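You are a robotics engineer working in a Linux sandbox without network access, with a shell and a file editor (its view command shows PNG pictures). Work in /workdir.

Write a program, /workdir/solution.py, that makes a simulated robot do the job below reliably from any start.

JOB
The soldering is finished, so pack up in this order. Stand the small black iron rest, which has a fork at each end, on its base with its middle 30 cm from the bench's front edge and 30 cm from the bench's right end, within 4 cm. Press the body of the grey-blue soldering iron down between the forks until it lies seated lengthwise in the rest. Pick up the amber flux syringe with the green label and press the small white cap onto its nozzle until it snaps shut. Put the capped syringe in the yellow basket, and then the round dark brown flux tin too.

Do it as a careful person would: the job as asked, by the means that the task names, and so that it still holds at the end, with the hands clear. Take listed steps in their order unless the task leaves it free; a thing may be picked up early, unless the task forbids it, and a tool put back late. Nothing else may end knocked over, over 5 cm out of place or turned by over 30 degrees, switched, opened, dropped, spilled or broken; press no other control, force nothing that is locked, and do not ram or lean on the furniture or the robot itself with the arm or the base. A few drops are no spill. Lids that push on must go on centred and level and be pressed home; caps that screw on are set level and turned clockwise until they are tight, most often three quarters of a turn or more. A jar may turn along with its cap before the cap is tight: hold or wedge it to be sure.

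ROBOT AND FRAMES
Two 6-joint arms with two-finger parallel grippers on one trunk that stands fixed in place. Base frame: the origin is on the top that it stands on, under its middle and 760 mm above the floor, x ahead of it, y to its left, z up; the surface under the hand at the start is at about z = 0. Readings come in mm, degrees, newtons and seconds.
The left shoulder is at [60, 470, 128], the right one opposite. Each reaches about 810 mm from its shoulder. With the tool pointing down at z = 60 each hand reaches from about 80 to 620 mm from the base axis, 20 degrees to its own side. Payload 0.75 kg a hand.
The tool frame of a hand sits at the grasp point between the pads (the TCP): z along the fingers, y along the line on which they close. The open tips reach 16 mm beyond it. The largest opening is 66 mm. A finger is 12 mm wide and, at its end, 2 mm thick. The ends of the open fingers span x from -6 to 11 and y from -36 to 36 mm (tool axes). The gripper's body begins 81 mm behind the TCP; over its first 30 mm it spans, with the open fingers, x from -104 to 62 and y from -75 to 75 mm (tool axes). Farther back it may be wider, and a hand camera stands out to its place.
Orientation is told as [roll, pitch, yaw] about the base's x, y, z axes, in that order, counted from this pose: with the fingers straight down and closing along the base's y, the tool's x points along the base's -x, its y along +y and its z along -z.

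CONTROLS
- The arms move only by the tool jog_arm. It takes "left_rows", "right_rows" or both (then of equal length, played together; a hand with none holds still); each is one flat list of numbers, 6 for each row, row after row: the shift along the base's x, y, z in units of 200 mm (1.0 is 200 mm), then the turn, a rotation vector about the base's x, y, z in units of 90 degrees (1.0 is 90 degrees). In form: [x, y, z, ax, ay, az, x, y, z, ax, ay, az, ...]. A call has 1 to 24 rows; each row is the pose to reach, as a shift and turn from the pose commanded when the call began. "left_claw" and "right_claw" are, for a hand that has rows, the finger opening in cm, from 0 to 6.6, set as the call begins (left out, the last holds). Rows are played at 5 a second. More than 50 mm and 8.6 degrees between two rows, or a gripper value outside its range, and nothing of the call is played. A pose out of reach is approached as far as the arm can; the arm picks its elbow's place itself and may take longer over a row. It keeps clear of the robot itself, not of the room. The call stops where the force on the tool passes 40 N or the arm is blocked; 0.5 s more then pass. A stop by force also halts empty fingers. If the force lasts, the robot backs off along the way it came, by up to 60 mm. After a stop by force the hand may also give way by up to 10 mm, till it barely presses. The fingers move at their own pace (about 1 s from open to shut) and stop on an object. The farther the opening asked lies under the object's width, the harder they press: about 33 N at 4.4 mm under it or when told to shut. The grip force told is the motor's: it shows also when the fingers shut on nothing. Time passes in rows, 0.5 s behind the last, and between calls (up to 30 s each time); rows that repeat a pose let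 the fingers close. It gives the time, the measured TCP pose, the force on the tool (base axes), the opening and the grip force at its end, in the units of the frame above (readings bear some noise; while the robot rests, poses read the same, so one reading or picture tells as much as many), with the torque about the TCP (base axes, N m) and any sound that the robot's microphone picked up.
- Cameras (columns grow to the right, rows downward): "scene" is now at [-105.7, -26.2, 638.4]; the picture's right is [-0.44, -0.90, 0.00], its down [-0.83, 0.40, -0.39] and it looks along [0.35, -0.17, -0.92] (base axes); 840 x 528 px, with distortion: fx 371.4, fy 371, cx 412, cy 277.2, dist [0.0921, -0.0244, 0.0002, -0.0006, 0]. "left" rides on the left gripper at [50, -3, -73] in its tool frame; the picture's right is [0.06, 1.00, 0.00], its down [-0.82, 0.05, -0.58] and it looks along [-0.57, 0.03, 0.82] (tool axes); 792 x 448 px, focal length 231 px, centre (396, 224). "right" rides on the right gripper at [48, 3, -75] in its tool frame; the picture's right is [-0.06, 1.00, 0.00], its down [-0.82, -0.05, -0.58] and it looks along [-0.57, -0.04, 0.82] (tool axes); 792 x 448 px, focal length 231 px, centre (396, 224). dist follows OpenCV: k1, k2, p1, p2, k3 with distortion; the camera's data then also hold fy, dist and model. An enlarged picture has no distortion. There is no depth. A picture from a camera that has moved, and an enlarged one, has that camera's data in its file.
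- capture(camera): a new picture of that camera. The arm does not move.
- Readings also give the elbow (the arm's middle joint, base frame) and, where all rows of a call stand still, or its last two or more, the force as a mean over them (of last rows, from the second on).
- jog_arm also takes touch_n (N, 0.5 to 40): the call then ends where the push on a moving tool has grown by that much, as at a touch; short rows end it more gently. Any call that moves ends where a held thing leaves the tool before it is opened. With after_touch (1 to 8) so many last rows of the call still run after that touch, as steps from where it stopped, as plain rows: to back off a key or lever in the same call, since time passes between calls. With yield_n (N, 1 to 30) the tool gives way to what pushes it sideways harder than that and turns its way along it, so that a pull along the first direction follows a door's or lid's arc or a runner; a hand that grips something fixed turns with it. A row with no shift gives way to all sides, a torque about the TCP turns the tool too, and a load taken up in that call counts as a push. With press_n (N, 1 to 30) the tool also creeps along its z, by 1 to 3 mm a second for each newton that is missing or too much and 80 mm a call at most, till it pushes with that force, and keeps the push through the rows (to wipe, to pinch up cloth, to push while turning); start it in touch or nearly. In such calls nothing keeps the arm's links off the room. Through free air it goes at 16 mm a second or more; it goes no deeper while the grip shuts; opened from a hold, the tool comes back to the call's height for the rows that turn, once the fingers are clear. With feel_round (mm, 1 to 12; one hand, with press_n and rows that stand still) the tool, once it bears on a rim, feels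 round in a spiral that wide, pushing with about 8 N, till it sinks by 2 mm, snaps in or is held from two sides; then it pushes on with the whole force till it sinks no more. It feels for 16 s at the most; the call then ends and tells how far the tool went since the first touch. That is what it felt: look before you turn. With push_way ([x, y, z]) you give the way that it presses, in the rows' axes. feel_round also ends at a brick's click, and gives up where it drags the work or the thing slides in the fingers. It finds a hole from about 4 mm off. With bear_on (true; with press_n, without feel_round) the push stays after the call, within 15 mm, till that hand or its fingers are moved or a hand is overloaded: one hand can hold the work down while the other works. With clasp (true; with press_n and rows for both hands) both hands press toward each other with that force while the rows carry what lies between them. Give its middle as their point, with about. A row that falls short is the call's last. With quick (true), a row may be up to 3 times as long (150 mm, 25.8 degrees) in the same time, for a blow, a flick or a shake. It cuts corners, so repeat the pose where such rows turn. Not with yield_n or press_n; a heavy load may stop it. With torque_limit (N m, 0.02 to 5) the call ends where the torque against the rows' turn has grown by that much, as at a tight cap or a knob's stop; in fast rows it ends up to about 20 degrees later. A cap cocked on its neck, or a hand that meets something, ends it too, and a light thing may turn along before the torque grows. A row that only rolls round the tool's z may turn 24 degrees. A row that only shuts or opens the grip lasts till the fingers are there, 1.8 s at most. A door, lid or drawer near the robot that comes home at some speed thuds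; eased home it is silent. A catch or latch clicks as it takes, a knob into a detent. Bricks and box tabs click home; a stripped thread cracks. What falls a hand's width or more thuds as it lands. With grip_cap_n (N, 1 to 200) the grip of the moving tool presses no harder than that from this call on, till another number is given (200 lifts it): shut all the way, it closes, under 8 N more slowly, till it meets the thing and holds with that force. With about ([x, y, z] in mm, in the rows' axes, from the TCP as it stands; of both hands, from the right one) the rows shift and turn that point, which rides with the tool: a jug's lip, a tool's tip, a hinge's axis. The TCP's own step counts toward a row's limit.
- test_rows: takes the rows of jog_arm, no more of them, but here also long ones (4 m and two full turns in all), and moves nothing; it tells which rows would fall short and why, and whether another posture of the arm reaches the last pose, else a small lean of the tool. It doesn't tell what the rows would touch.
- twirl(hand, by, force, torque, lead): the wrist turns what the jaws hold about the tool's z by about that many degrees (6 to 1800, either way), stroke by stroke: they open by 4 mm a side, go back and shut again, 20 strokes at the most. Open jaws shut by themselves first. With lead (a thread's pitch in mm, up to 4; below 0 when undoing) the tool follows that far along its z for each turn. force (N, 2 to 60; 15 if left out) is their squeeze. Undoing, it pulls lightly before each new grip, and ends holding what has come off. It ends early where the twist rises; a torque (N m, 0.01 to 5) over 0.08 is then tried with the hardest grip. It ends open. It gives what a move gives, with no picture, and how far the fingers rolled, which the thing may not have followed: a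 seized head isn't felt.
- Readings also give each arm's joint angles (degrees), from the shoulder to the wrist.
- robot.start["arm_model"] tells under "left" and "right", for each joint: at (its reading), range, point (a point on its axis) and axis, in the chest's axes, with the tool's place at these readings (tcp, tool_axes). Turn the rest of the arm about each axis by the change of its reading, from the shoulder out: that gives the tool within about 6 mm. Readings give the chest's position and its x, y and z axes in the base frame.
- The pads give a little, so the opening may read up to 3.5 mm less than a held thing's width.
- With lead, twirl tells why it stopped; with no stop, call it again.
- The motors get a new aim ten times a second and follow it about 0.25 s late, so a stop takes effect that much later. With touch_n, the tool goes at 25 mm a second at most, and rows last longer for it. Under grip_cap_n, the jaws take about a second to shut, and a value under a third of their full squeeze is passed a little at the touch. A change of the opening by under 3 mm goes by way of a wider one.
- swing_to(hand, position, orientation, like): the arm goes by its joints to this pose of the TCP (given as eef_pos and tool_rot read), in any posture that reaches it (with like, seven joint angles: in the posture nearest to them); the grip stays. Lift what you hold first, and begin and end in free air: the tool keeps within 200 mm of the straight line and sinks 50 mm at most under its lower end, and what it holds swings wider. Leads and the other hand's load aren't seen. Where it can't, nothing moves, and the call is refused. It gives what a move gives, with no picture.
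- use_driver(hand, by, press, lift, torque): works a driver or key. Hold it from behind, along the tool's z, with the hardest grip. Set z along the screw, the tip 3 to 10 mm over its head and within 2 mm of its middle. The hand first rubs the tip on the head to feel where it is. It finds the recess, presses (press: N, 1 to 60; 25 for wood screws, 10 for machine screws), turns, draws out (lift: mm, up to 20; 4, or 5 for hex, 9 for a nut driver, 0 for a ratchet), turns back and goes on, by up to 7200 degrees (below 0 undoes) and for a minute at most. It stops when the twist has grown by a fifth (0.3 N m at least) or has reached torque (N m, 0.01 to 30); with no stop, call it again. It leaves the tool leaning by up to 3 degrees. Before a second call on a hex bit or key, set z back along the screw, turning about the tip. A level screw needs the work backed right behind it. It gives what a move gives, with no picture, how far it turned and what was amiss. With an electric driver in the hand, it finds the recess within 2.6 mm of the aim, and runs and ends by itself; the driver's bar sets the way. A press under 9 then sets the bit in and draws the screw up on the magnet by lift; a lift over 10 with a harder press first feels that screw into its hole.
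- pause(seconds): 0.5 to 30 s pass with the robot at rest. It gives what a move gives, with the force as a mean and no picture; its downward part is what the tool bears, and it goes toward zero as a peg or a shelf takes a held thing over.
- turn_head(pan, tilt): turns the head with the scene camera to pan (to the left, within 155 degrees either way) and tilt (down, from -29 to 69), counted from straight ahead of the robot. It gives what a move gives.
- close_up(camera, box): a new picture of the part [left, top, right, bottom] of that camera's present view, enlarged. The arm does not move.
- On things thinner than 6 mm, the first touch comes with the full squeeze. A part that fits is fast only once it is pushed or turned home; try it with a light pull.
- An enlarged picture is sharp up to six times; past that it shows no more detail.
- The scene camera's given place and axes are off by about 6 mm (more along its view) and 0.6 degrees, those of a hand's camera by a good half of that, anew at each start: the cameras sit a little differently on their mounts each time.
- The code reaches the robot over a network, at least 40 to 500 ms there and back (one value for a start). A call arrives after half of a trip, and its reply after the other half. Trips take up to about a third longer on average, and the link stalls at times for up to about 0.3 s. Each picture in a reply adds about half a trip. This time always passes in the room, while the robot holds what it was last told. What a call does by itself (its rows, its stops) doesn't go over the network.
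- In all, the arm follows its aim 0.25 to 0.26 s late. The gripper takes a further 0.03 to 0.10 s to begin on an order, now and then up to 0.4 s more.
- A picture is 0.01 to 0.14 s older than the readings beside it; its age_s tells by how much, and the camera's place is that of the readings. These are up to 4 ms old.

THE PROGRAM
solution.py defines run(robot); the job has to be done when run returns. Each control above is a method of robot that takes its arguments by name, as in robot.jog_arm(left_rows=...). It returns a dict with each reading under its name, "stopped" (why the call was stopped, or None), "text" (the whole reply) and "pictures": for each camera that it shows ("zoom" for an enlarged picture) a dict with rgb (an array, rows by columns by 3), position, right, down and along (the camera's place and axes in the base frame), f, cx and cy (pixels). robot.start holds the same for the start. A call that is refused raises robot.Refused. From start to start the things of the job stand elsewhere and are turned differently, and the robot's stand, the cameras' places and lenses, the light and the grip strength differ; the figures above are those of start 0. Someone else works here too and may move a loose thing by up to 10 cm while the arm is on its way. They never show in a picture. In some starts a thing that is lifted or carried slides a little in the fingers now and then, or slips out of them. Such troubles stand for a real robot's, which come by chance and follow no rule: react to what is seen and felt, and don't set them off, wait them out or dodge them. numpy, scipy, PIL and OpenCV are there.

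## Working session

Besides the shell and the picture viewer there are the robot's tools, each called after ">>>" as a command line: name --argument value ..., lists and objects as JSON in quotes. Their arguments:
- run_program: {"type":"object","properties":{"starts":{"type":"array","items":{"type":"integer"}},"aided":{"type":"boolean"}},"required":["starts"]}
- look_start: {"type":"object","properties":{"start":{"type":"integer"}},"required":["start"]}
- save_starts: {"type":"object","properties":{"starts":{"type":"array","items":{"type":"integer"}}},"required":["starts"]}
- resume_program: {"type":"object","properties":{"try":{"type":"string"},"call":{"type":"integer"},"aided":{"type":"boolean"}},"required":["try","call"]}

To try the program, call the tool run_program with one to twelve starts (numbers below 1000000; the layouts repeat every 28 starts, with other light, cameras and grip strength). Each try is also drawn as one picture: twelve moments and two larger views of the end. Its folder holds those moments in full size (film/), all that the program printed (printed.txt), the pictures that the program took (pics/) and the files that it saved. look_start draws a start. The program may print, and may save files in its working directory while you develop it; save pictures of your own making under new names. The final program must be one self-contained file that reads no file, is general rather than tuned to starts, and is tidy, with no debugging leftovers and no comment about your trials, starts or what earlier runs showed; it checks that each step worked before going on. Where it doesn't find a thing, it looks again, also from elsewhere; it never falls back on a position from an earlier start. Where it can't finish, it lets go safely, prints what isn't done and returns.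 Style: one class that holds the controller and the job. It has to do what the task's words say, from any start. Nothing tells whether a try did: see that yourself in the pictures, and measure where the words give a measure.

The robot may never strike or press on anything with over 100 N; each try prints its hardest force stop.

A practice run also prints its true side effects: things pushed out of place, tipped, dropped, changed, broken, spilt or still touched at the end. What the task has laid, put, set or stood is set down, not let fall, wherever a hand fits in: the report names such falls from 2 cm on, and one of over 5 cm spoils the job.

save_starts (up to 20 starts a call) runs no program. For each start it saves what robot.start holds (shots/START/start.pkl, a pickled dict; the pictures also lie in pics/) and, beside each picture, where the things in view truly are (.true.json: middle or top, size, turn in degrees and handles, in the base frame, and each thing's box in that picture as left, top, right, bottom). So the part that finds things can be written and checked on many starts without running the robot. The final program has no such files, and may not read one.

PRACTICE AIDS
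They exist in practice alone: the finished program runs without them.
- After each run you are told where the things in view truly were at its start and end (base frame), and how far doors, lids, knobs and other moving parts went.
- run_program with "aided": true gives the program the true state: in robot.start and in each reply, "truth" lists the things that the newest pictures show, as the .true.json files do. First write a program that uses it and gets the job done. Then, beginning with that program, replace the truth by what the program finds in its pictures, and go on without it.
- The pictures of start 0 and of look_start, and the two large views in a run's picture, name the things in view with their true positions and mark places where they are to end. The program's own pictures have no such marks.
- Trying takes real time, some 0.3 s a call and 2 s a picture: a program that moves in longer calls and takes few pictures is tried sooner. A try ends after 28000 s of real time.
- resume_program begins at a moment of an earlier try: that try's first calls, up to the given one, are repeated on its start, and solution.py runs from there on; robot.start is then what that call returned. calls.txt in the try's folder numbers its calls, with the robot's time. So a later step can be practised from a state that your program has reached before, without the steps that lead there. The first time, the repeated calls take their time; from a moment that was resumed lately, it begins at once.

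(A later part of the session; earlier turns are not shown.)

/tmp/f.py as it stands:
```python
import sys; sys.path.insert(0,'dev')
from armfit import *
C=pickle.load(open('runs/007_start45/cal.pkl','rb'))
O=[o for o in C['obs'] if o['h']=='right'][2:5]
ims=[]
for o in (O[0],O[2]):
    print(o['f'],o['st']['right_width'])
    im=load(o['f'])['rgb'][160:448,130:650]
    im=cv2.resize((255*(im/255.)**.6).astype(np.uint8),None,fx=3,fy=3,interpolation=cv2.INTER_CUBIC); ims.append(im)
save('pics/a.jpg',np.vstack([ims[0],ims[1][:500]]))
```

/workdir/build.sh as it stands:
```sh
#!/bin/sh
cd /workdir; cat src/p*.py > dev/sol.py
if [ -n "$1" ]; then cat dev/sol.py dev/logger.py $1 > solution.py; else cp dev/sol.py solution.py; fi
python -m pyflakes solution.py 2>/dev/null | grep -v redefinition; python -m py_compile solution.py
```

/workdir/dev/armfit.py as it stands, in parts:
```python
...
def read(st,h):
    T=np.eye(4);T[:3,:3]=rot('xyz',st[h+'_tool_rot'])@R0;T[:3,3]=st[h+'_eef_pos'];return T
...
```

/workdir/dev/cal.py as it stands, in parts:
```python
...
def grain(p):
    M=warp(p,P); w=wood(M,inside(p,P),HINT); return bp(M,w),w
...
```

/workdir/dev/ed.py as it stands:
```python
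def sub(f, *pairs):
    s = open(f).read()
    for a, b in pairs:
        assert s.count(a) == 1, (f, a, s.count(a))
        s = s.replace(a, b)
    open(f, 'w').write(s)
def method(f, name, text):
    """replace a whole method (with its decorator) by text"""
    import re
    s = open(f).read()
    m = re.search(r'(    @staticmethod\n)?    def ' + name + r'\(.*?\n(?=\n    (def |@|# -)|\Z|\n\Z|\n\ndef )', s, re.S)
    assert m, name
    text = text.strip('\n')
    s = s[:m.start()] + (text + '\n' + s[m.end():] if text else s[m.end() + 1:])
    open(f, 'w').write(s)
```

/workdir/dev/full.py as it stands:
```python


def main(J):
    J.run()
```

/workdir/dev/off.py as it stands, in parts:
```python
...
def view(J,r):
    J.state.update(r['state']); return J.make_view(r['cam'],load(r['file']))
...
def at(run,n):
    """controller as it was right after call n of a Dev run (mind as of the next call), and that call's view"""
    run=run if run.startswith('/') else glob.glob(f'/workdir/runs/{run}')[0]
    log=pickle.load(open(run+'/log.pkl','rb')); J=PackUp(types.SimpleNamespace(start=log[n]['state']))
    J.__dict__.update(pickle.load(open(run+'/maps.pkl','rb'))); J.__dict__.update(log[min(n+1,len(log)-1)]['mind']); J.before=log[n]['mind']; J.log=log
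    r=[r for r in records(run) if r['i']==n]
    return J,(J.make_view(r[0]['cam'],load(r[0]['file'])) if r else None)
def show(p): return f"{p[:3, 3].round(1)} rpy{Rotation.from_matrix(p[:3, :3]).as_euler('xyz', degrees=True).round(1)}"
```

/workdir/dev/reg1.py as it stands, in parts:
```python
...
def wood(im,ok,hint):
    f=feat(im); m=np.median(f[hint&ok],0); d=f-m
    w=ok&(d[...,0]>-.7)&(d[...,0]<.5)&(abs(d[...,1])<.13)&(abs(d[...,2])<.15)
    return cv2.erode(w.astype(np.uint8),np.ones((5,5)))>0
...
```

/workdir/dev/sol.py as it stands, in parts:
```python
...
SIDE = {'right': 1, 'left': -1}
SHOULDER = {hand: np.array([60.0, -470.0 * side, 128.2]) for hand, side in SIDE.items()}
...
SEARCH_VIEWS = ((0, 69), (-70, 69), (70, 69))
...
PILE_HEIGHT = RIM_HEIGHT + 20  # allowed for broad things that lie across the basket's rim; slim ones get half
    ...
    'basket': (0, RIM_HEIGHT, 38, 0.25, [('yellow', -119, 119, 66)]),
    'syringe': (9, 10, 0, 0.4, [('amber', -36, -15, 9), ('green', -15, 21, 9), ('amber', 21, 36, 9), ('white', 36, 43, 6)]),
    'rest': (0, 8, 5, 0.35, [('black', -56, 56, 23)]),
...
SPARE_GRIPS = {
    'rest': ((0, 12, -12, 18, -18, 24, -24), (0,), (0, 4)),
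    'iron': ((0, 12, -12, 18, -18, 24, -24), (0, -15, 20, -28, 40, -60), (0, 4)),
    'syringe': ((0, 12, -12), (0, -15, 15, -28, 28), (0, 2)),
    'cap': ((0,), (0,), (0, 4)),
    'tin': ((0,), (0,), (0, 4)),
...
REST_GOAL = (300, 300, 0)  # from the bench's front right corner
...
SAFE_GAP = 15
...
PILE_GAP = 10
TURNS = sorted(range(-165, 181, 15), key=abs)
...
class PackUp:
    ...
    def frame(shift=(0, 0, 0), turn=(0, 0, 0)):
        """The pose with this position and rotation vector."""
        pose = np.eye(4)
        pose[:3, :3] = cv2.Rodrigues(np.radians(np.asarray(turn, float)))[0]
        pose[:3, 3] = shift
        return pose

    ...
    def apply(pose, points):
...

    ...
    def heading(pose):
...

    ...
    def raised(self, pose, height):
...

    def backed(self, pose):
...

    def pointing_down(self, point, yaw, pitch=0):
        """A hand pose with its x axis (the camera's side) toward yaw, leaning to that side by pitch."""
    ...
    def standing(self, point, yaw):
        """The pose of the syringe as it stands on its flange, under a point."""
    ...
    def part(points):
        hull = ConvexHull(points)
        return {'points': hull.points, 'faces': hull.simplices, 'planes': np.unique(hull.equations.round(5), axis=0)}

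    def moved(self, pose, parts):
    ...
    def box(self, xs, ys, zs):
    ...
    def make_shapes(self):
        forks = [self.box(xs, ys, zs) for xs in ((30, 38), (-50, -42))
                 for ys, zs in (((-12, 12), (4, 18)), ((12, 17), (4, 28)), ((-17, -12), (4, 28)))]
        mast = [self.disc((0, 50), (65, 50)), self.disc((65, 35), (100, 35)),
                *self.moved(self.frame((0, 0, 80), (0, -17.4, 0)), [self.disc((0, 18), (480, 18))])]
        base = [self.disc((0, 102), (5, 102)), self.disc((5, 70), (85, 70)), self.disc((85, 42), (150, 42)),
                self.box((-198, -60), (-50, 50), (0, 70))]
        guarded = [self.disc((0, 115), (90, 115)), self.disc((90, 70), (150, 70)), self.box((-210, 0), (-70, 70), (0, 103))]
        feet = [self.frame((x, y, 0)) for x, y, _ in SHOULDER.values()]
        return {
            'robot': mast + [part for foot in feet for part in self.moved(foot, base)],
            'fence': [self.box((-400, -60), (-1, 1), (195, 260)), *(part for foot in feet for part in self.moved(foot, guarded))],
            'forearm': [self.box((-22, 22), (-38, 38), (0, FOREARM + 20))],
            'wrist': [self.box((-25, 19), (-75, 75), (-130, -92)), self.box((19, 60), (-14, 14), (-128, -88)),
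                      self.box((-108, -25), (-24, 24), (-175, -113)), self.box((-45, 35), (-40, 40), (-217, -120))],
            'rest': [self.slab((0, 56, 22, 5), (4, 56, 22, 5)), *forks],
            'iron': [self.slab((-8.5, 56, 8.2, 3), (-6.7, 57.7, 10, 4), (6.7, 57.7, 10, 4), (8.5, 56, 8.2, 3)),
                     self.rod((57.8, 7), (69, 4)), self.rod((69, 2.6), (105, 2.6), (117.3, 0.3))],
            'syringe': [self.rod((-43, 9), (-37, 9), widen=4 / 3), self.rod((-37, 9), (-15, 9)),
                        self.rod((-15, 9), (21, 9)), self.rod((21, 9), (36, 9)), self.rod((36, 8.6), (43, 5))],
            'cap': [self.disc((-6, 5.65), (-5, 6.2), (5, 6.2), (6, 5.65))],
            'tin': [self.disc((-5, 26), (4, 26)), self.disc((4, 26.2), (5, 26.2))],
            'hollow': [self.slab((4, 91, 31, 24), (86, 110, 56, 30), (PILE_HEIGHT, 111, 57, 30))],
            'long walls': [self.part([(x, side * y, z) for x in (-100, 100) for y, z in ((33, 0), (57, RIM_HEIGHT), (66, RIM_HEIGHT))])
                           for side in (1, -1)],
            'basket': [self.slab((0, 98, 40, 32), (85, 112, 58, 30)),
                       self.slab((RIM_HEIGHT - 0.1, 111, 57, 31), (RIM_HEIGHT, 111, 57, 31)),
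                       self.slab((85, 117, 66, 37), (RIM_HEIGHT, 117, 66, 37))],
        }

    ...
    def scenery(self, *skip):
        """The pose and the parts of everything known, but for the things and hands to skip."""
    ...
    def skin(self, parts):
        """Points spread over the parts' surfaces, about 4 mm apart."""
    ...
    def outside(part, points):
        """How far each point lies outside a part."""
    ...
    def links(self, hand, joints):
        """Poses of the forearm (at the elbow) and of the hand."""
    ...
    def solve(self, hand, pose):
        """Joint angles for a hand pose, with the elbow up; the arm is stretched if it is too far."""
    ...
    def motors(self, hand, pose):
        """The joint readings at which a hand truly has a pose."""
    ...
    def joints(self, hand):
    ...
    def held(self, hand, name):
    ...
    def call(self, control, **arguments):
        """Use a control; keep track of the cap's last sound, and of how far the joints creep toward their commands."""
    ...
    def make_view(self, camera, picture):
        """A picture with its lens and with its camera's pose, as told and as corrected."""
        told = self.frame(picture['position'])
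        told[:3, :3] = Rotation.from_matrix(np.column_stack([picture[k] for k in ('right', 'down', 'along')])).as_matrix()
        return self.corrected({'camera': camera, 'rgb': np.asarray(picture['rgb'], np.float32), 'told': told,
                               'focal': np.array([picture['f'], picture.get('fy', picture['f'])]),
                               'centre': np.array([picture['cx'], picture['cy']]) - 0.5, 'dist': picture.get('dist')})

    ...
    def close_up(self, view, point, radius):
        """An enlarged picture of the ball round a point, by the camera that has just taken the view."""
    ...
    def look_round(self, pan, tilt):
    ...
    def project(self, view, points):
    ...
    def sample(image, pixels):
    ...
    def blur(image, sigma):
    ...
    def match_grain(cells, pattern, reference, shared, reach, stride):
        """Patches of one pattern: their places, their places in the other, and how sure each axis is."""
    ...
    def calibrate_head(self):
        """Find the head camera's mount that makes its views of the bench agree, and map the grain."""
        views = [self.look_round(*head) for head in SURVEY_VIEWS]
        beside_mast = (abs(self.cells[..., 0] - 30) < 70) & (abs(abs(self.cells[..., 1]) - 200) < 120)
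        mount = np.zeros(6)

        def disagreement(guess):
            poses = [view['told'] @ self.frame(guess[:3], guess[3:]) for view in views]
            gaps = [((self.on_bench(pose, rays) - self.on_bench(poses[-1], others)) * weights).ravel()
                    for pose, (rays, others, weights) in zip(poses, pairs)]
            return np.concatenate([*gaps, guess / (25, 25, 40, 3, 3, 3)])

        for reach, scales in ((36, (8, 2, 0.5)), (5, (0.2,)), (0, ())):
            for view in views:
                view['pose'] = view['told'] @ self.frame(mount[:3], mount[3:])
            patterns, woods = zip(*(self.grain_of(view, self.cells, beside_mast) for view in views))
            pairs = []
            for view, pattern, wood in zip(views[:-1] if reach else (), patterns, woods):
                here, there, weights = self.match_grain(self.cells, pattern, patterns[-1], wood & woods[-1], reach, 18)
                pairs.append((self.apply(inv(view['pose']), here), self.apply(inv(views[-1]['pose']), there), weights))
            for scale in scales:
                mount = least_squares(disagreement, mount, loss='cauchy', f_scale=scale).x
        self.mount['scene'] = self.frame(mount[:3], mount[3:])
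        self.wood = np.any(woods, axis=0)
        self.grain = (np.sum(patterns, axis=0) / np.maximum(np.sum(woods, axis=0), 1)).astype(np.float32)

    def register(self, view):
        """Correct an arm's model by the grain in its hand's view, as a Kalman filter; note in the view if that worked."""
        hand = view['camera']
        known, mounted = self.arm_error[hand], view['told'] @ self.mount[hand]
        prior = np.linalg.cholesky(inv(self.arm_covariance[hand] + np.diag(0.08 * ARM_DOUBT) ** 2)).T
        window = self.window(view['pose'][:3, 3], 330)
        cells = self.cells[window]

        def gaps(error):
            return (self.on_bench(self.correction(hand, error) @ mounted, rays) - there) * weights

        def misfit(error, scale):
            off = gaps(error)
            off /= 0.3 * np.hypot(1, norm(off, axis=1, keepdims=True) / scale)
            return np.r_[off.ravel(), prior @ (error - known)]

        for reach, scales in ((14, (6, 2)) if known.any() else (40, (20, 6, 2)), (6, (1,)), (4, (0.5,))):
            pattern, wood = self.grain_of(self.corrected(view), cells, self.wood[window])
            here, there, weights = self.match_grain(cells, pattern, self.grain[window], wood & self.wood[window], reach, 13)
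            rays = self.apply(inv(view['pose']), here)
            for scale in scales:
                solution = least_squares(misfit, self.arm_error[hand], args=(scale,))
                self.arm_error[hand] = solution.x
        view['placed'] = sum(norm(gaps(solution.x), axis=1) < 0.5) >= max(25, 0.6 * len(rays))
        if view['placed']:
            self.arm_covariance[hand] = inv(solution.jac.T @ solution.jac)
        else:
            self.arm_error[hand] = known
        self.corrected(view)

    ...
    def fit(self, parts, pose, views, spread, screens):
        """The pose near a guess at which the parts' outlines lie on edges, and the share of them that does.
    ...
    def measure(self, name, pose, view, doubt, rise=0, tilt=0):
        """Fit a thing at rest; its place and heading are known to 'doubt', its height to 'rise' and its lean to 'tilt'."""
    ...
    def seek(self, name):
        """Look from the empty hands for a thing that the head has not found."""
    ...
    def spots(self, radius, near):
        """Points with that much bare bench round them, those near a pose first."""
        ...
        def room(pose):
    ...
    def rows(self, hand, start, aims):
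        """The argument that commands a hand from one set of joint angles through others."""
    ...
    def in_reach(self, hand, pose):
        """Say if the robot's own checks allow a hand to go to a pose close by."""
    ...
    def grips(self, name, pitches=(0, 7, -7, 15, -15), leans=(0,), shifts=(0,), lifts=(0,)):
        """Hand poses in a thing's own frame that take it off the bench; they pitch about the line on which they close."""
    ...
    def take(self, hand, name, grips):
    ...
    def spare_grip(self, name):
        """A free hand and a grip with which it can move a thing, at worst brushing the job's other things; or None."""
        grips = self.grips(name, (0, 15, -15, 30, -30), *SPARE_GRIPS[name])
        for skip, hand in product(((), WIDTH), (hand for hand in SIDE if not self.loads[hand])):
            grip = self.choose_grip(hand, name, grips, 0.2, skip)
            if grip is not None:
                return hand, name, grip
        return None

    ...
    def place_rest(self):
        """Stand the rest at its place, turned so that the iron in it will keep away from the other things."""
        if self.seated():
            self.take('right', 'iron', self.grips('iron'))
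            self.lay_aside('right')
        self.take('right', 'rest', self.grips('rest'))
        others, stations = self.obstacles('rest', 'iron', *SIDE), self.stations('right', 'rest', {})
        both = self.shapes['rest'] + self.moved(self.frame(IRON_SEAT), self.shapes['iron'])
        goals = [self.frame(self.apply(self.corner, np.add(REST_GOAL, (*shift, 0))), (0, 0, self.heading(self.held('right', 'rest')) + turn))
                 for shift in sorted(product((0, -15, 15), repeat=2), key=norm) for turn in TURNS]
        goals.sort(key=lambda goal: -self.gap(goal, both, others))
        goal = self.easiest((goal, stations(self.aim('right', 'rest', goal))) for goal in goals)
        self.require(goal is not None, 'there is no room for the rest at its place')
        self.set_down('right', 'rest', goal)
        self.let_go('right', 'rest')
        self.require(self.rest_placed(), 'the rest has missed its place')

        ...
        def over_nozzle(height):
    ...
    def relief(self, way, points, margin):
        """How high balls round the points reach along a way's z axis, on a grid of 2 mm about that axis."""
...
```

```bash
cd /workdir && cat > dev/x.py <<'EOF'
from ed import *
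sub('src/p5.py',("grips = self.grips(name, (0, 15, -15, 30, -30), *SPARE_GRIPS[name])","grips = self.grips(name, TURNS[:7], *SPARE_GRIPS[name])"))
sub('src/p6.py',("""        self.take('right', 'rest', self.grips('rest'))
""","""        self.seek('rest')
        near_first = sorted(self.grips('rest'), key=lambda grip: (self.places['rest'] @ grip)[0, 3])
        self.take('right', 'rest', near_first)
"""))
EOF
python dev/x.py; ./build.sh; cat > dev/t89.py <<'EOF'
from off import *
for run,name,p,yaw in [('029_start89','iron',(-29.4,-381.1,8.5),7.4),('029_start89','iron',(-43.4,-376.1,8.5),27),('031_start107','iron',(38.6,-362.9,8.5),15),('029_start86','iron',(54.7,-381.4,8.5),174.7),('031_start104','iron',(81.2,-379.8,8.5),158),
  ('029_start88','cap',(255.6,-12.5,6),0),('029_start94','tin',(191,150,5),0),('031_start102','tin',(178,70,5),0),('031_start102','tin',(193,70,5),0)]:
    J,_=at(run,38); J.places[name]=J.frame(p,(0,0,yaw)); t=time.time(); s=J.spare_grip(name); print(name,p,s and (s[0],show(s[2])),round(time.time()-t))
EOF
python dev/t89.py; awk 'length>120' dev/sol.py | wc -l; awk 'length>130' dev/sol.py | wc -l
```

```text
iron (-29.4, -381.1, 8.5) None 14
iron (-43.4, -376.1, 8.5) None 14
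iron (38.6, -362.9, 8.5) None 16
iron (54.7, -381.4, 8.5) None 16
iron (81.2, -379.8, 8.5) None 16
cap (255.6, -12.5, 6) ('right', '[ 0.   0.  -3.5] rpy[180. -45.  45.]') 2
tin (191, 150, 5) ('left', '[ 0.   0.  -3.8] rpy[180.  45. 165.]') 3
tin (178, 70, 5) ('right', '[ 0.   0.  -3.8] rpy[180.  30. 180.]') 2
tin (193, 70, 5) None 9
62
10
```

```bash
cd /workdir; awk 'length>120 {print FILENAME":"FNR":"length}' src/p*.py | tr '\n' ' '; python -m black --version; python -m autopep8 --version; python -m yapf --version
```

```text
src/p0.py:59:124 src/p1.py:52:122 src/p1.py:80:124 src/p1.py:84:130 src/p1.py:96:135 src/p2.py:6:122 src/p2.py:153:122 src/p2.py:170:124 src/p3.py:41:123 src/p3.py:95:122 src/p3.py:145:130 src/p3.py:151:127 src/p3.py:154:129 src/p3.py:159:130 src/p3.py:167:128 src/p4.py:8:125 src/p4.py:9:136 src/p4.py:19:126 src/p4.py:28:121 src/p4.py:72:130 src/p4.py:80:122 src/p4.py:108:121 src/p4.py:135:135 src/p4.py:141:121 src/p4.py:175:124 src/p4.py:232:129 src/p4.py:234:129 src/p5.py:5:122 src/p5.py:32:124 src/p5.py:35:130 src/p5.py:40:122 src/p5.py:41:122 src/p5.py:52:125 src/p5.py:54:121 src/p5.py:58:125 src/p5.py:107:125 src/p5.py:128:121 src/p5.py:155:131 src/p5.py:171:123 src/p5.py:175:133 src/p5.py:179:137 src/p6.py:20:124 src/p6.py:32:121 src/p6.py:50:125 src/p6.py:64:141 src/p6.py:114:140 src/p6.py:123:125 src/p6.py:126:126 src/p6.py:134:123 src/p6.py:136:121 src/p6.py:143:126 src/p6.py:148:126 src/p6.py:162:127 src/p6.py:191:131 src/p6.py:205:121 src/p6.py:209:145 src/p6.py:214:125 src/p6.py:220:130 src/p6.py:222:123 src/p6.py:285:124 src/p6.py:292:126 src/p6.py:320:129 
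python3.13: No module named black
python3.13: No module named autopep8
python3.13: No module named yapf
```

```bash
cd /workdir && cp dev/sol.py /tmp/before.py && cp -r src old/src_j && cat > dev/x.py <<'EOF'
import re
def brk(f, n, before, align=None, indent=None):
    """break line n of file f before a text; align with the column just after `align`, or with the innermost open bracket"""
    L = files.setdefault(f, open(f'src/{f}.py').read().split('\n'))
    head, _, l = L[n - 1].rpartition('\n')
    i = l.index(before)
    if indent is None:
        if align: indent = l.index(align) + len(align)
        else:
            st = []
            for k, c in enumerate(l[:i]):
                if c in '([{': st.append(k)
                elif c in ')]}' and st: st.pop()
            indent = st[-1] + 1 if st else len(l) - len(l.lstrip())
    L[n - 1] = (head + '\n' if head else '') + l[:i].rstrip() + '\n' + ' ' * indent + l[i:]
def doc(f, n, text):
    L = files.setdefault(f, open(f'src/{f}.py').read().split('\n'))
    assert '"""' in L[n - 1], (f, n, L[n - 1])
    L[n - 1] = '        """' + text + ('"""' if L[n - 1].count('"""') == 2 else '')
files = {}
brk('p0', 59, "('white'")
brk('p1', 52, "'planes':"); brk('p1', 80, "self.box("); brk('p1', 84, "*(part"); brk('p1', 96, "for y, z")
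brk('p2', 6, "np.column_stack", indent=12); brk('p2', 153, "wood & woods"); brk('p2', 170, "wood & self") if 0 else None
EOF
for a in p2:6 p2:153 p2:170 p3:41 p3:95 p4:72 p4:80 p4:108 p4:141 p4:175 p5:32 p5:35 p5:40 p5:41 p5:52 p5:54 p5:107 p5:128 p6:20 p6:32 p6:50 p6:64; do f=${a%:*}; n=${a#*:}; echo -n "$a "; sed -n ${n}p src/$f.py | sed 's/^ *//' | cut -c1-50; done
```

```text
p2:6 told[:3, :3] = Rotation.from_matrix(np.column_stac
p2:153 """Correct an arm's model by the grain in its hand
p2:170 here, there, weights = self.match_grain(cells, pat
p3:41 """Fit a thing at rest; its place and heading are 
p3:95 """Say if the head camera sees a thing at least th
p4:72 """Ways between two poses, as sets of joint angles
p4:80 corners.append(self.solve(hand, self.frame((*inwar
p4:108 return room(pose) - min(1.3 * SAFE_GAP, *(gap - 2 
p4:141 stopped = self.call('jog_arm', **self.rows(hand, l
p4:175 """Move straight to a pose, and make up for what t
p5:32 guesses = [self.frame(ray * height / ray[2]) @ pos
p5:35 fits = [self.fit(self.shapes[name], guess, [sighti
p5:40 """Measure a thing from close by, and make sure th
p5:41 pose, quality = self.measure(name, self.places[nam
p5:52 """Measure how a thing lies in the hand that took 
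p5:54 pose, parts, screens = self.pose(hand), self.moved
p5:107 """Carry a load to a pose on the bench and let it 
p5:128 heading = self.heading(self.pointing_down((0, 0, 0
p6:20 return self.close_up(self.look_round(*SEARCH_VIEWS
p6:32 self.travel(hand, self.pointing_down(SHOULDER[hand
p6:50 guesses = [self.raised(self.places['iron'], abs(ro
p6:64 goals = [self.frame(self.apply(self.corner, np.add
```

```bash
cd /workdir && cat >> dev/ed.py <<'EOF'
import glob
def anysub(*pairs):
    for a, b in pairs:
        fs = [f for f in sorted(glob.glob('/workdir/src/p*.py')) if a in open(f).read()]
        if len(fs) != 1: print('MISS', len(fs), a[:70]); continue
        sub(fs[0], (a, b))
def wrap(*texts):
    """break the one long line that holds a text before that text, aligned with the innermost open bracket"""
    for before in texts:
        hits = [(f, l) for f in sorted(glob.glob('/workdir/src/p*.py')) for l in open(f).read().split('\n') if len(l) > 120 and before in l]
        if len(hits) != 1: print('MISS', len(hits), before); continue
        f, l = hits[0]; i = l.rindex(before); st = []
        for k, c in enumerate(l[:i]):
            if c in '([{': st.append(k)
            elif c in ')]}' and st: st.pop()
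        sub(f, (l, l[:i].rstrip() + '\n' + ' ' * (st[-1] + 1 if st else len(l) - len(l.lstrip())) + l[i:]))
EOF
cat > dev/x.py <<'EOF'
from ed import *
anysub(
("told[:3, :3] = Rotation.from_matrix(np.column_stack([picture[k] for k in ('right', 'down', 'along')])).as_matrix()",
 "axes = np.column_stack([picture[axis] for axis in ('right', 'down', 'along')])\n        told[:3, :3] = Rotation.from_matrix(axes).as_matrix()"),
("Correct an arm's model by the grain in its hand's view, as a Kalman filter; note in the view if that worked.","Correct an arm's model by the grain in its hand's view, as a Kalman filter; note if that worked."),
("here, there, weights = self.match_grain(cells, pattern, self.grain[window], wood & self.wood[window], reach, 13)","shared = wood & self.wood[window]\n            here, there, weights = self.match_grain(cells, pattern, self.grain[window], shared, reach, 13)"),
("Fit a thing at rest; its place and heading are known to 'doubt', its height to 'rise' and its lean to 'tilt'.","Fit a thing at rest; its place and heading are known to 'doubt', its height to 'rise', its lean to 'tilt'."),
("Say if the head camera sees a thing at least this well at about a pose, if one is given, and note its place.","Say if the head sees a thing at least this well at about a pose, if one is given, and note its place."),
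("The syringe's pose in the basket, near where it was left: it is bluer than the basket, and redder but for its label.","The syringe's pose in the basket: it is bluer than the basket, and redder but for its label."),
("hues = [np.log((rgb[..., ::2] + 10) / (rgb[..., 1:2] + 10)) for rgb in (self.blur(view['rgb'], 2.5) for view in views)]",
 "images = [self.blur(view['rgb'], 2.5) + 10 for view in views]\n        hues = [np.log(rgb[..., ::2] / rgb[..., 1:2]) for rgb in images]"),
("return np.array([self.sample(hue, self.project(view, self.apply(basket, points))) for hue, view in zip(hues, views)])",
 "points = self.apply(basket, points)\n            return np.array([self.sample(hue, self.project(view, points)) for hue, view in zip(hues, views)])"),
("""possible = (self.outside(self.shapes['hollow'][0], points[:, -1]) < 0) & (abs(feet[:, 0] + lean[0, 3] - left_at) < 50)
            scores = possible *""","""inside = self.outside(self.shapes['hollow'][0], points[:, -1]) < 0
            near = abs(feet[:, 0] + lean[0, 3] - left_at) < 50
            scores = (inside & near) *"""),
("items += zip(self.links(hand, self.solve(hand, self.pose(hand))), (self.shapes['forearm'], self.shapes['wrist']))",
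 "elbow, tips = self.links(hand, self.solve(hand, self.pose(hand)))\n            items += [(elbow, self.shapes['forearm']), (tips, self.shapes['wrist'])]"),
("The room that a forearm and its hand have at a pose; a fence keeps them before the mast and off the arms' bases.","The room that a forearm and its hand have at a pose; a fence keeps them before the mast and off the bases."),
("The choice that leaves joints and hands the most room, early ones preferred; None if none has the least share.","The choice that leaves joints and hands the most room, early ones preferred; None if all have too little."),
("Ways between two poses, as sets of joint angles: lifted, drawn inward or through chance points; short and low first.","Ways between two poses, as joint angles: lifted, drawn inward or through chance points; easy ones first."),
("corners.append(self.solve(hand, self.frame((*inward * pull / norm(inward), rise)) @ pose).clip(low, high))",
 "corner = self.frame((*inward * pull / norm(inward), rise)) @ pose\n                corners.append(self.solve(hand, corner).clip(low, high))"),
("return room(pose) - min(1.3 * SAFE_GAP, *(gap - 2 + 0.15 * norm(pose[:3, 3] - point) for point, gap in ends))",
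 "needed = min(gap - 2 + 0.15 * norm(pose[:3, 3] - point) for point, gap in ends)\n            return room(pose) - min(1.3 * SAFE_GAP, needed)"),
("return 'every row is in reach' in self.robot.test_rows(**self.rows(hand, self.joints(hand), [self.motors(hand, pose)]))['text']",
 "rows = self.rows(hand, self.joints(hand), [self.motors(hand, pose)])\n        return 'every row is in reach' in self.robot.test_rows(**rows)['text']"),
("stopped = self.call('jog_arm', **self.rows(hand, last, [*batch, batch[-1], batch[-1]]), **options)['stopped']",
 "rows = self.rows(hand, last, [*batch, batch[-1], batch[-1]])\n            stopped = self.call('jog_arm', **rows, **options)['stopped']"),
("Move straight to a pose, and make up for what the soft joints leave undone unless the hand bears on something.","Move straight to a pose, and make up for what the soft joints leave undone unless the hand is resisted."),
("spots = sorted(self.spots(25, self.pose(hand)), key=lambda spot: -min(norm(spot - SHOULDER[hand] * (1, -1, 0)), 830))",
 "other_base = SHOULDER[hand] * (1, -1, 0)\n            spots = sorted(self.spots(25, self.pose(hand)), key=lambda spot: -min(norm(spot - other_base), 830))"),
("Hand poses in a thing's own frame that take it off the bench; they pitch about the line on which they close.","Hand poses in a thing's own frame that take it off the bench; they pitch about their closing line."),
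("Measure a thing from close by, and make sure that it is still there; if the cap is not, it may have tumbled.","Measure a thing from close by, and see that it is still there; if the cap is not, it may have tumbled."),
("pose, quality = self.measure(name, self.places[name], view, 3, 1 if view['placed'] and name != 'rest' else 3, 0.3)",
 "rise = 1 if view['placed'] and name != 'rest' else 3\n        pose, quality = self.measure(name, self.places[name], view, 3, rise, 0.3)"),
("Measure how a thing lies in the hand that took the view, where it may have slid or pivoted; say if that worked.","Measure a load, which may have slid or pivoted, in the hand that took the view; say if that worked."),
("pose, parts, screens = self.pose(hand), self.moved(self.loads[hand][name], self.shapes[name]), self.scenery(name)",
 "pose, screens = self.pose(hand), self.scenery(name)\n        parts = self.moved(self.loads[hand][name], self.shapes[name])"),
("Carry a load to a pose on the bench and let it touch there; by feel, if it is not seen how it lies in the hand.","Carry a load to a pose on the bench and let it touch there; by feel, if the load cannot be measured."),
("heading = self.heading(self.pointing_down((0, 0, 0), self.heading(self.pose(hand))) @ self.loads[hand][name])",
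 "upright = self.pointing_down((0, 0, 0), self.heading(self.pose(hand)))\n            heading = self.heading(upright @ self.loads[hand][name])"),
("Find a thing, and see from well above how it lies if it fell; move it if the taker has too little room for the grips.","Find a thing, see from above how it lies if it fell, and move it if the taker lacks room for the grips."),
("between[:3, :3] = Rotation.align_vectors([(0, 0, 1), other[:3, 2]], [(1, 0, 1), (-1, 0, 1)])[0].as_matrix()",
 "turn, _ = Rotation.align_vectors([(0, 0, 1), other[:3, 2]], [(1, 0, 1), (-1, 0, 1)])\n                between[:3, :3] = turn.as_matrix()"),
("for height, spot, yaw in product((40, 70, 100, 150), self.spots(40, self.frame((150, 0, 0)))[:150:2], range(0, 181, 20)):",
 "spots = self.spots(40, self.frame((150, 0, 0)))[:150:2]\n            for height, spot, yaw in product((40, 70, 100, 150), spots, range(0, 181, 20)):"),
("return self.close_up(self.look_round(*SEARCH_VIEWS[0]), self.apply(self.places['basket'], (0, 0, PILE_HEIGHT)), 150)",
 "top = self.apply(self.places['basket'], (0, 0, PILE_HEIGHT))\n        return self.close_up(self.look_round(*SEARCH_VIEWS[0]), top, 150)"),
("""        for yaw in (0, 40, -40):
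""","""        point = SHOULDER[hand] + (40, 230 * SIDE[hand], 20)
        for yaw in (0, 40, -40):
"""),("self.pointing_down(SHOULDER[hand] + (40, 230 * SIDE[hand], 20), yaw","self.pointing_down(point, yaw"),
("guesses = [self.raised(self.places['iron'], abs(roll) / 10) @ self.frame(turn=(roll, 0, 0)) for roll in (0, 27, -27)]",
 "guesses = [self.places['iron'] @ self.frame((0, 0, abs(roll) / 10), (roll, 0, 0)) for roll in (0, 27, -27)]"),
("goals = [self.frame(self.apply(self.corner, np.add(REST_GOAL, (*shift, 0))), (0, 0, self.heading(self.held('right', 'rest')) + turn))",
 "heading = self.heading(self.held('right', 'rest'))\n        goals = [self.frame(self.apply(self.corner, np.add(REST_GOAL, (*shift, 0))), (0, 0, heading + turn))"),
("Turn a cap that has tumbled back onto its open end: take it leaning one way, and set it down leaning the other.","Turn a tumbled cap back onto its open end: take it leaning one way, and set it down leaning the other."),
("Measure the syringe from both hands, and then the cap over it, with each view made to agree with the syringe.","Measure the syringe from both hands, then the cap over it, with each view made to agree with the syringe."),
("Press the cap onto the standing syringe; its ends look alike, so one that fell and does not snap is upside down.","Press the cap onto the standing syringe; a cap that has fallen and does not snap is upside down."),
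("""pose, quality = self.fit(self.shapes['basket'], self.places['basket'], views, (3, 3, 0, 0, 0, 1.5), self.scenery('basket'))""",
 """parts, screens = self.shapes['basket'], self.scenery('basket')
        pose, quality = self.fit(parts, self.places['basket'], views, (3, 3, 0, 0, 0, 1.5), screens)"""),
("walls = self.apply(basket, np.vstack([walls, *(self.apply(pose, self.skin(self.shapes[thing])) for thing, pose in self.stowed.items())]))",
 "contents = [self.apply(pose, self.skin(self.shapes[thing])) for thing, pose in self.stowed.items()]\n        walls, pile = self.apply(basket, np.vstack([walls, *contents])), self.apply(basket, self.pile)"),
("self.relief(way, self.apply(basket, self.pile), PILE_GAP)","self.relief(way, pile, PILE_GAP)"),
("points = self.apply(inv(way) @ self.frame(basket[:3, 3]) @ turn, skin[self.apply(turn, skin)[:, 2] < PILE_HEIGHT])",
 "low = skin[self.apply(turn, skin)[:, 2] < PILE_HEIGHT]\n                points = self.apply(inv(way) @ self.frame(basket[:3, 3]) @ turn, low)"),
("Free the fingers of a load that has slipped; note if it has fallen into the basket, or may have landed on end.","Free the fingers of a load that has slipped; note if it fell into the basket, or may have landed on end."),
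("self.places[name] = self.standing(self.apply(pose, (-40, 0, 0)), self.heading(pose @ self.frame(turn=(0, 90, 0))))",
 "flange = pose @ self.frame((-40, 0, 0), (0, 90, 0))\n            self.places[name] = self.standing(flange[:3, 3], self.heading(flange))"),
)
wrap("('white', 36","'planes': part","self.box((-210","*(part for foot","for y, z in ((33","*(self.apply(pose, self.skin(parts))","for spot in spots for turn","@ self.frame(turn=(roll, 0, 0))","for guess in guesses]","('right', self.backed(right)","('left', self.raised(holding","for yaw, pitch in ((90","for name in ('iron', 'rest', 'syringe'","for hand in SIDE]")
EOF
python dev/x.py; ./build.sh; awk 'length>120 {print FILENAME":"FNR":"$0}' src/p*.py
```

```text
src/p3.py:170:        pose, _ = self.best(self.fit(self.shapes['syringe'], guess, views, (2, 2, 2, 0, 3, 3), screens) for guess, _ in guesses)
src/p5.py:62:        fits = [self.fit(parts, pose @ self.frame((x, 0, z), (0, turn, 0)), [view], spread, screens) for x, z, turn in slips]
src/p6.py:149:        cap, quality = self.fit(self.shapes['cap'], self.held('right', 'cap'), views, (2, 2, 2, 0, 0, 0), self.scenery('cap'))
src/p6.py:168:        yaw -= next((turn for turn in TURNS[:9] if self.in_reach('right', over_nozzle(-7) @ self.frame(turn=(0, 0, turn)))), 0)
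src/p6.py:212:        """The end pose and the slant of the straight way on which the left hand gets its load lowest into the basket."""
src/p6.py:231:                spots = self.apply(way, np.column_stack([2 * (cells - 150), (relief.take(covered) - points[:, 2]).max(1)]))
```

```bash
cd /workdir && cat > dev/x.py <<'EOF'
from ed import *
wrap("for guess, _ in guesses)","for x, z, turn in slips")
anysub(("""cap, quality = self.fit(self.shapes['cap'], self.held('right', 'cap'), views, (2, 2, 2, 0, 0, 0), self.scenery('cap'))""",
"""parts, screens = self.shapes['cap'], self.scenery('cap')
        cap, quality = self.fit(parts, self.held('right', 'cap'), views, (2, 2, 2, 0, 0, 0), screens)"""),
("""yaw -= next((turn for turn in TURNS[:9] if self.in_reach('right', over_nozzle(-7) @ self.frame(turn=(0, 0, turn)))), 0)""",
"""home = over_nozzle(-7)
        yaw -= next((turn for turn in TURNS[:9] if self.in_reach('right', home @ self.frame(turn=(0, 0, turn)))), 0)"""),
("The end pose and the slant of the straight way on which the left hand gets its load lowest into the basket.","The end and the slant of the straight way on which the left hand gets its load lowest into the basket."),
("spots = self.apply(way, np.column_stack([2 * (cells - 150), (relief.take(covered) - points[:, 2]).max(1)]))",
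"heights = (relief.take(covered) - points[:, 2]).max(1)\n                spots = self.apply(way, np.column_stack([2 * (cells - 150), heights]))"))
EOF
python dev/x.py; ./build.sh; awk 'length>120 {print FILENAME":"FNR":"$0}' src/p*.py; diff /tmp/before.py dev/sol.py | grep '^>' | grep -B1 -E '^> +(for |@ |\*\(|\(.|self.box|.planes)' | cut -c3-130 | head -70; python dev/t80.py | head -2; ./build.sh dev/full.py
```

```text
    'syringe': (9, 10, 0, 0.4, [('amber', -36, -15, 9), ('green', -15, 21, 9), ('amber', 21, 36, 9),
                                ('white', 36, 43, 6)]),
        return [{'points': self.apply(pose, part['points']), 'faces': part['faces'],
                 'planes': part['planes'] @ inv(pose)}
        guarded = [self.disc((0, 115), (90, 115)), self.disc((90, 70), (150, 70)),
                   self.box((-210, 0), (-70, 70), (0, 103))]
            'fence': [self.box((-400, -60), (-1, 1), (195, 260)),
                      *(part for foot in feet for part in self.moved(foot, guarded))],
            'long walls': [self.part([(x, side * y, z) for x in (-100, 100)
                                      for y, z in ((33, 0), (57, RIM_HEIGHT), (66, RIM_HEIGHT))])

        pose, _ = self.best(self.fit(self.shapes['syringe'], guess, views, (2, 2, 2, 0, 3, 3), screens)
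                            for guess, _ in guesses)

        return np.vstack([self.apply(self.places['basket'], self.pile),
                          *(self.apply(pose, self.skin(parts)) for pose, parts in items)])

            poses = (self.pointing_down(spot + (0, 0, height), 120 * SIDE[hand] + turn)
                     for spot in spots for turn in TURNS[:13])

        guesses = [self.frame(ray * height / ray[2]) @ pose @ self.frame(turn=(0, pitch, 0))
                   @ self.frame(turn=(roll, 0, 0))
            fits = [self.fit(self.shapes[name], guess, [sighting, view], spread, self.scenery(*self.places))
                    for guess in guesses]

        fits = [self.fit(parts, pose @ self.frame((x, 0, z), (0, turn, 0)), [view], spread, screens)
                for x, z, turn in slips]

            spots = self.spots(40, self.frame((150, 0, 0)))[:150:2]
            for height, spot, yaw in product((40, 70, 100, 150), spots, range(0, 181, 20)):
                                          ('left', self.backed(left), taker, obstacles),
                                          ('right', self.backed(right), giver, obstacles)]

                yield (goal, facing), [('left', holding, holder, round_holder),
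                                       ('left', self.raised(holding, CARRY), holder, round_holder),

        grips = [self.pointing_down((0, 0, 0), yaw, pitch) @ self.frame((0, 0, 2.5))
                 for yaw, pitch in ((90, -35), (270, 45))]

        views = [self.close_up(self.look(hand), self.apply(self.held('left', 'syringe'), CAP_SEAT), 32)
                 for hand in SIDE]

        expected = {name: self.places.pop(name, None)
                    for name in ('iron', 'rest', 'syringe', 'tin', 'cap') if name not in known}
96 142 318 inside pts 396
[247.  154.7  73.4] rpy[-168.  -20. -165.] -30 [267.16 158.02  60.12] 15.943674564361572
```

>>> run_program --starts '[110,111,112,113,114,115,116,117,118,119,120,123]'

```text
start 110: the program ran to its end; ended at 740 s after 341 calls; force stops 0; side effects: none; picture: runs/034_start110/film.png
truly, at the start (base frame, mm): soldering iron rest middle [251.0, -124.0, 14.0], turned -89.0 degrees; cordless soldering iron middle [16.0, -226.0, 9.0], turned 95.0 degrees; iron rest top [251.0, -130.0, 18.0], turned -89.0 degrees; flux syringe middle [71.0, -216.0, 9.0], turned -81.0 degrees; yellow basket middle [225.0, 70.0, 47.0], turned -90.0 degrees; burnt flux tin middle [-64.0, -93.0, 5.0], turned -68.0 degrees; battery charger plug middle [590.0, -380.0, 110.0], turned -90.0 degrees; wireless power bank middle [395.0, -420.0, 9.0], turned -90.0 degrees; yellow precision screwdriver middle [421.0, 415.0, 10.0], turned -156.0 degrees; power bank button middle [314.0, -445.0, 19.0], slid to -0.0 (shut 0.0, open 2.0); charger power button middle [377.0, -332.0, 25.0], slid to -0.0 (shut 0.0, open 2.0); black SIM tray middle [411.0, 430.0, 3.0], turned 118.0 degrees; blue rear housing middle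 [376.0, 540.0, 10.0], turned 48.0 degrees; black and silver mid-frame middle [450.0, 519.0, 5.0], turned -26.0 degrees; yellow tester screwdriver middle [358.0, 421.0, 9.0], turned 40.0 degrees; green precision screwdriver middle [425.0, 371.0, 10.0], turned -6.0 degrees
truly, at the end (base frame, mm): soldering iron rest middle [188.0, -271.0, 14.0], turned -88.0 degrees; repair bench top [244.0, 67.0, 0.0], turned -90.0 degrees; cordless soldering iron middle [188.0, -279.0, 27.0], turned -88.0 degrees; iron rest top [188.0, -277.0, 18.0], turned -88.0 degrees; flux syringe middle [219.0, 89.0, 34.0], turned -152.0 degrees; yellow basket middle [225.0, 70.0, 47.0], turned -90.0 degrees; burnt flux tin middle [229.0, 136.0, 15.0], turned 28.0 degrees; charging board middle [230.0, -420.0, 3.0], turned -90.0 degrees; power bank button middle [314.0, -445.0, 19.0], slid to -0.0 (shut 0.0, open 2.0); yellow tester screwdriver middle [358.0, 421.0, 9.0], turned 40.0 degrees; red opened phone middle [210.0, 250.0, 4.0], turned 0.0 degrees; soldering iron power button middle [185.0, -212.0, 36.0], slid to -0.0 (shut 0.0, open 2.0); charger power button middle [377.0, -332.0, 25.0], slid to -0.0 (shut 0.0, open 2.0); long tweezers middle [244.0, 146.0, 98.0], turned -92.0 degrees; green precision screwdriver middle [425.0, 371.0, 10.0], turned -6.0 degrees; wireless power bank middle [395.0, -420.0, 9.0], turned -90.0 degrees
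truly, parts that move: power bank button slides from 0 (shut) to 2 (open) mm: -0 at the start, -0 to -0 on the way, -0 at the end; charger power button slides from 0 (shut) to 2 (open) mm: -0 at the start, -0 to -0 on the way, -0 at the end; charger lid turns from 0 (shut) to 105 (open) degrees: -0 at the start, -0 to -0 on the way, -0 at the end; soldering iron power button slides from 0 (shut) to 2 (open) mm: -0 at the start, -0 to -0 on the way, -0 at the end; hot plate dial turns from -50 (shut) to 50 (open) degrees: -50 at the start, -50 to -50 on the way, -50 at the end; hot plate power button slides from 0 (shut) to 2 (open) mm: -0 at the start, -0 to -0 on the way, -0 at the end; left phone screw turns from 0 (shut) to 1080 (open) degrees: 1080 at the start, 1080 to 1080 on the way, 1080 at the end
Looking again, because the right arm was stopped in row 11 (right hand): the held thing left the tool; the commanded pose is now the measured one
Looking again, because the right arm was stopped in row 6 (right hand): the held thing left the tool; the commanded pose is now the measured one
Looking again, because the right arm was stopped in row 8 (right hand): the held thing left the tool; the commanded pose is now the measured one

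start 111: the program ran to its end; ended at 494 s after 229 calls; force stops 0; side effects: none; picture: runs/034_start111/film.png
truly, at the start (base frame, mm): soldering iron rest middle [311.0, -137.0, 14.0], turned -74.0 degrees; repair bench top [294.0, 118.0, 0.0], turned -90.0 degrees; cordless soldering iron middle [24.0, -286.0, 9.0], turned -84.0 degrees; iron rest top [313.0, -143.0, 18.0], turned -74.0 degrees; flux syringe middle [121.0, -166.0, 9.0], turned -81.0 degrees; yellow basket middle [274.0, 120.0, 47.0], turned -90.0 degrees; burnt flux tin middle [147.0, -69.0, 5.0], turned -67.0 degrees; yellow tester screwdriver middle [408.0, 471.0, 9.0], turned 40.0 degrees; power bank button middle [364.0, -395.0, 19.0], slid to -0.0 (shut 0.0, open 2.0); charging board middle [280.0, -370.0, 3.0], turned -90.0 degrees; green precision screwdriver middle [475.0, 421.0, 10.0], turned -6.0 degrees; charger power button middle [427.0, -282.0, 25.0], slid to -0.0 (shut 0.0, open 2.0); blue rear housing middle [426.0, 590.0, 10.0], turned 48.0 degrees; black SIM tray middle [461.0, 480.0, 3.0], turned 118.0 degrees; yellow precision screwdriver middle [471.0, 465.0, 10.0], turned -156.0 degrees; long tweezers middle [294.0, 196.0, 98.0], turned -92.0 degrees
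truly, at the end (base frame, mm): soldering iron rest middle [237.0, -223.0, 14.0], turned -75.0 degrees; repair bench top [294.0, 118.0, 0.0], turned -90.0 degrees; cordless soldering iron middle [240.0, -234.0, 27.0], turned -75.0 degrees; iron rest top [239.0, -229.0, 18.0], turned -75.0 degrees; flux syringe middle [270.0, 147.0, 36.0], turned -167.0 degrees; yellow basket middle [275.0, 120.0, 47.0], turned -90.0 degrees; burnt flux tin middle [282.0, 180.0, 29.0], turned 38.0 degrees; red opened phone middle [260.0, 300.0, 4.0], turned 0.0 degrees; charging board middle [280.0, -370.0, 3.0], turned -90.0 degrees; long tweezers middle [294.0, 196.0, 98.0], turned -92.0 degrees; soldering iron power button middle [222.0, -169.0, 36.0], slid to -0.0 (shut 0.0, open 2.0); yellow tester screwdriver middle [408.0, 471.0, 9.0], turned 40.0 degrees; syringe cap middle [232.0, 134.0, 65.0], turned 105.0 degrees; dark rubber block middle [276.0, 116.0, 101.0], turned -87.0 degrees; charger power button middle [427.0, -282.0, 25.0], slid to -0.0 (shut 0.0, open 2.0); blue pry tool middle [255.0, 144.0, 9.0], turned -90.0 degrees
truly, parts that move: power bank button slides from 0 (shut) to 2 (open) mm: -0 at the start, -0 to -0 on the way, -0 at the end; charger power button slides from 0 (shut) to 2 (open) mm: -0 at the start, -0 to -0 on the way, -0 at the end; soldering iron power button slides from 0 (shut) to 2 (open) mm: -0 at the start, -0 to -0 on the way, -0 at the end; hot plate dial turns from -50 (shut) to 50 (open) degrees: -50 at the start, -50 to -50 on the way, -50 at the end; hot plate power button slides from 0 (shut) to 2 (open) mm: -0 at the start, -0 to -0 on the way, -0 at the end; charger lid turns from 0 (shut) to 105 (open) degrees: -0 at the start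, -0 to -0 on the way, -0 at the end

start 112: the program ran to its end; ended at 496 s after 237 calls; force stops 0; side effects: none; picture: runs/034_start112/film.png
truly, at the start (base frame, mm): soldering iron rest middle [365.0, -118.0, 14.0], turned 167.0 degrees; repair bench top [294.0, 117.0, 0.0], turned -90.0 degrees; cordless soldering iron middle [32.0, -224.0, 9.0], turned 97.0 degrees; iron rest top [359.0, -117.0, 18.0], turned 167.0 degrees; flux syringe middle [121.0, -166.0, 9.0], turned -81.0 degrees; yellow basket middle [275.0, 120.0, 47.0], turned -90.0 degrees; burnt flux tin middle [115.0, 11.0, 5.0], turned -12.0 degrees; power bank button middle [364.0, -395.0, 19.0], slid to -0.0 (shut 0.0, open 2.0); yellow tester screwdriver middle [408.0, 471.0, 9.0], turned 40.0 degrees; charging board middle [280.0, -370.0, 3.0], turned -90.0 degrees; wireless power bank middle [445.0, -370.0, 9.0], turned -90.0 degrees; charger power button middle [427.0, -282.0, 25.0], slid to -0.0 (shut 0.0, open 2.0); green precision screwdriver middle [475.0, 421.0, 10.0], turned -6.0 degrees; charger lid middle [486.0, -249.0, 33.0], turned to -0.0 degrees (shut 0.0, open 105.0); black SIM tray middle [461.0, 480.0, 3.0], turned 118.0 degrees; blue rear housing middle [426.0, 590.0, 10.0], turned 48.0 degrees
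truly, at the end (base frame, mm): soldering iron rest middle [236.0, -223.0, 14.0], turned 137.0 degrees; repair bench top [294.0, 117.0, 0.0], turned -90.0 degrees; cordless soldering iron middle [232.0, -222.0, 27.0], turned 138.0 degrees; iron rest top [232.0, -219.0, 18.0], turned 137.0 degrees; flux syringe middle [269.0, 149.0, 36.0], turned -164.0 degrees; yellow basket middle [274.0, 121.0, 47.0], turned -90.0 degrees; burnt flux tin middle [280.0, 179.0, 29.0], turned -167.0 degrees; soldering iron power button middle [282.0, -267.0, 36.0], slid to -0.0 (shut 0.0, open 2.0); red opened phone middle [260.0, 300.0, 4.0], turned 0.0 degrees; charging board middle [280.0, -370.0, 3.0], turned -90.0 degrees; long tweezers middle [292.0, 197.0, 98.0], turned -91.0 degrees; syringe cap middle [231.0, 138.0, 66.0], turned 105.0 degrees; yellow tester screwdriver middle [408.0, 471.0, 9.0], turned 40.0 degrees; dark rubber block middle [275.0, 117.0, 101.0], turned -86.0 degrees; blue pry tool middle [252.0, 145.0, 9.0], turned -86.0 degrees; charger power button middle [427.0, -282.0, 25.0], slid to -0.0 (shut 0.0, open 2.0)
truly, parts that move: power bank button slides from 0 (shut) to 2 (open) mm: -0 at the start, -0 to -0 on the way, -0 at the end; charger power button slides from 0 (shut) to 2 (open) mm: -0 at the start, -0 to -0 on the way, -0 at the end; charger lid turns from 0 (shut) to 105 (open) degrees: -0 at the start, -0 to -0 on the way, -0 at the end; right phone screw turns from 0 (shut) to 1080 (open) degrees: 1080 at the start, 1080 to 1080 on the way, 1080 at the end; soldering iron power button slides from 0 (shut) to 2 (open) mm: -0 at the start, -0 to -0 on the way, -0 at the end; hot plate dial turns from -50 (shut) to 50 (open) degrees: -50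 at the start, -50 to -50 on the way, -50 at the end; hot plate power button slides from 0 (shut) to 2 (open) mm: -0 at the start, -0 to -0 on the way, -0 at the end

start 113: the program ran to its end; ended at 537 s after 244 calls; force stops 0; side effects: none; picture: runs/034_start113/film.png
truly, at the start (base frame, mm): soldering iron rest middle [346.0, -103.0, 14.0], turned -140.0 degrees; cordless soldering iron middle [81.0, -290.0, 9.0], turned -41.0 degrees; iron rest top [341.0, -107.0, 18.0], turned -140.0 degrees; flux syringe middle [121.0, -166.0, 9.0], turned -81.0 degrees; yellow basket middle [275.0, 120.0, 47.0], turned -90.0 degrees; burnt flux tin middle [188.0, -50.0, 5.0], turned 168.0 degrees; power bank button middle [364.0, -395.0, 19.0], slid to -0.0 (shut 0.0, open 2.0); yellow tester screwdriver middle [408.0, 471.0, 9.0], turned 40.0 degrees; green precision screwdriver middle [475.0, 421.0, 10.0], turned -6.0 degrees; yellow precision screwdriver middle [471.0, 465.0, 10.0], turned -156.0 degrees; black SIM tray middle [461.0, 480.0, 3.0], turned 118.0 degrees; wireless power bank middle [445.0, -370.0, 9.0], turned -90.0 degrees; thin grey flex strip middle [470.0, 400.0, 3.0], turned -16.0 degrees; charging board middle [280.0, -370.0, 3.0], turned -90.0 degrees; blue rear housing middle [426.0, 590.0, 10.0], turned 48.0 degrees; charger power button middle [427.0, -282.0, 25.0], slid to -0.0 (shut 0.0, open 2.0)
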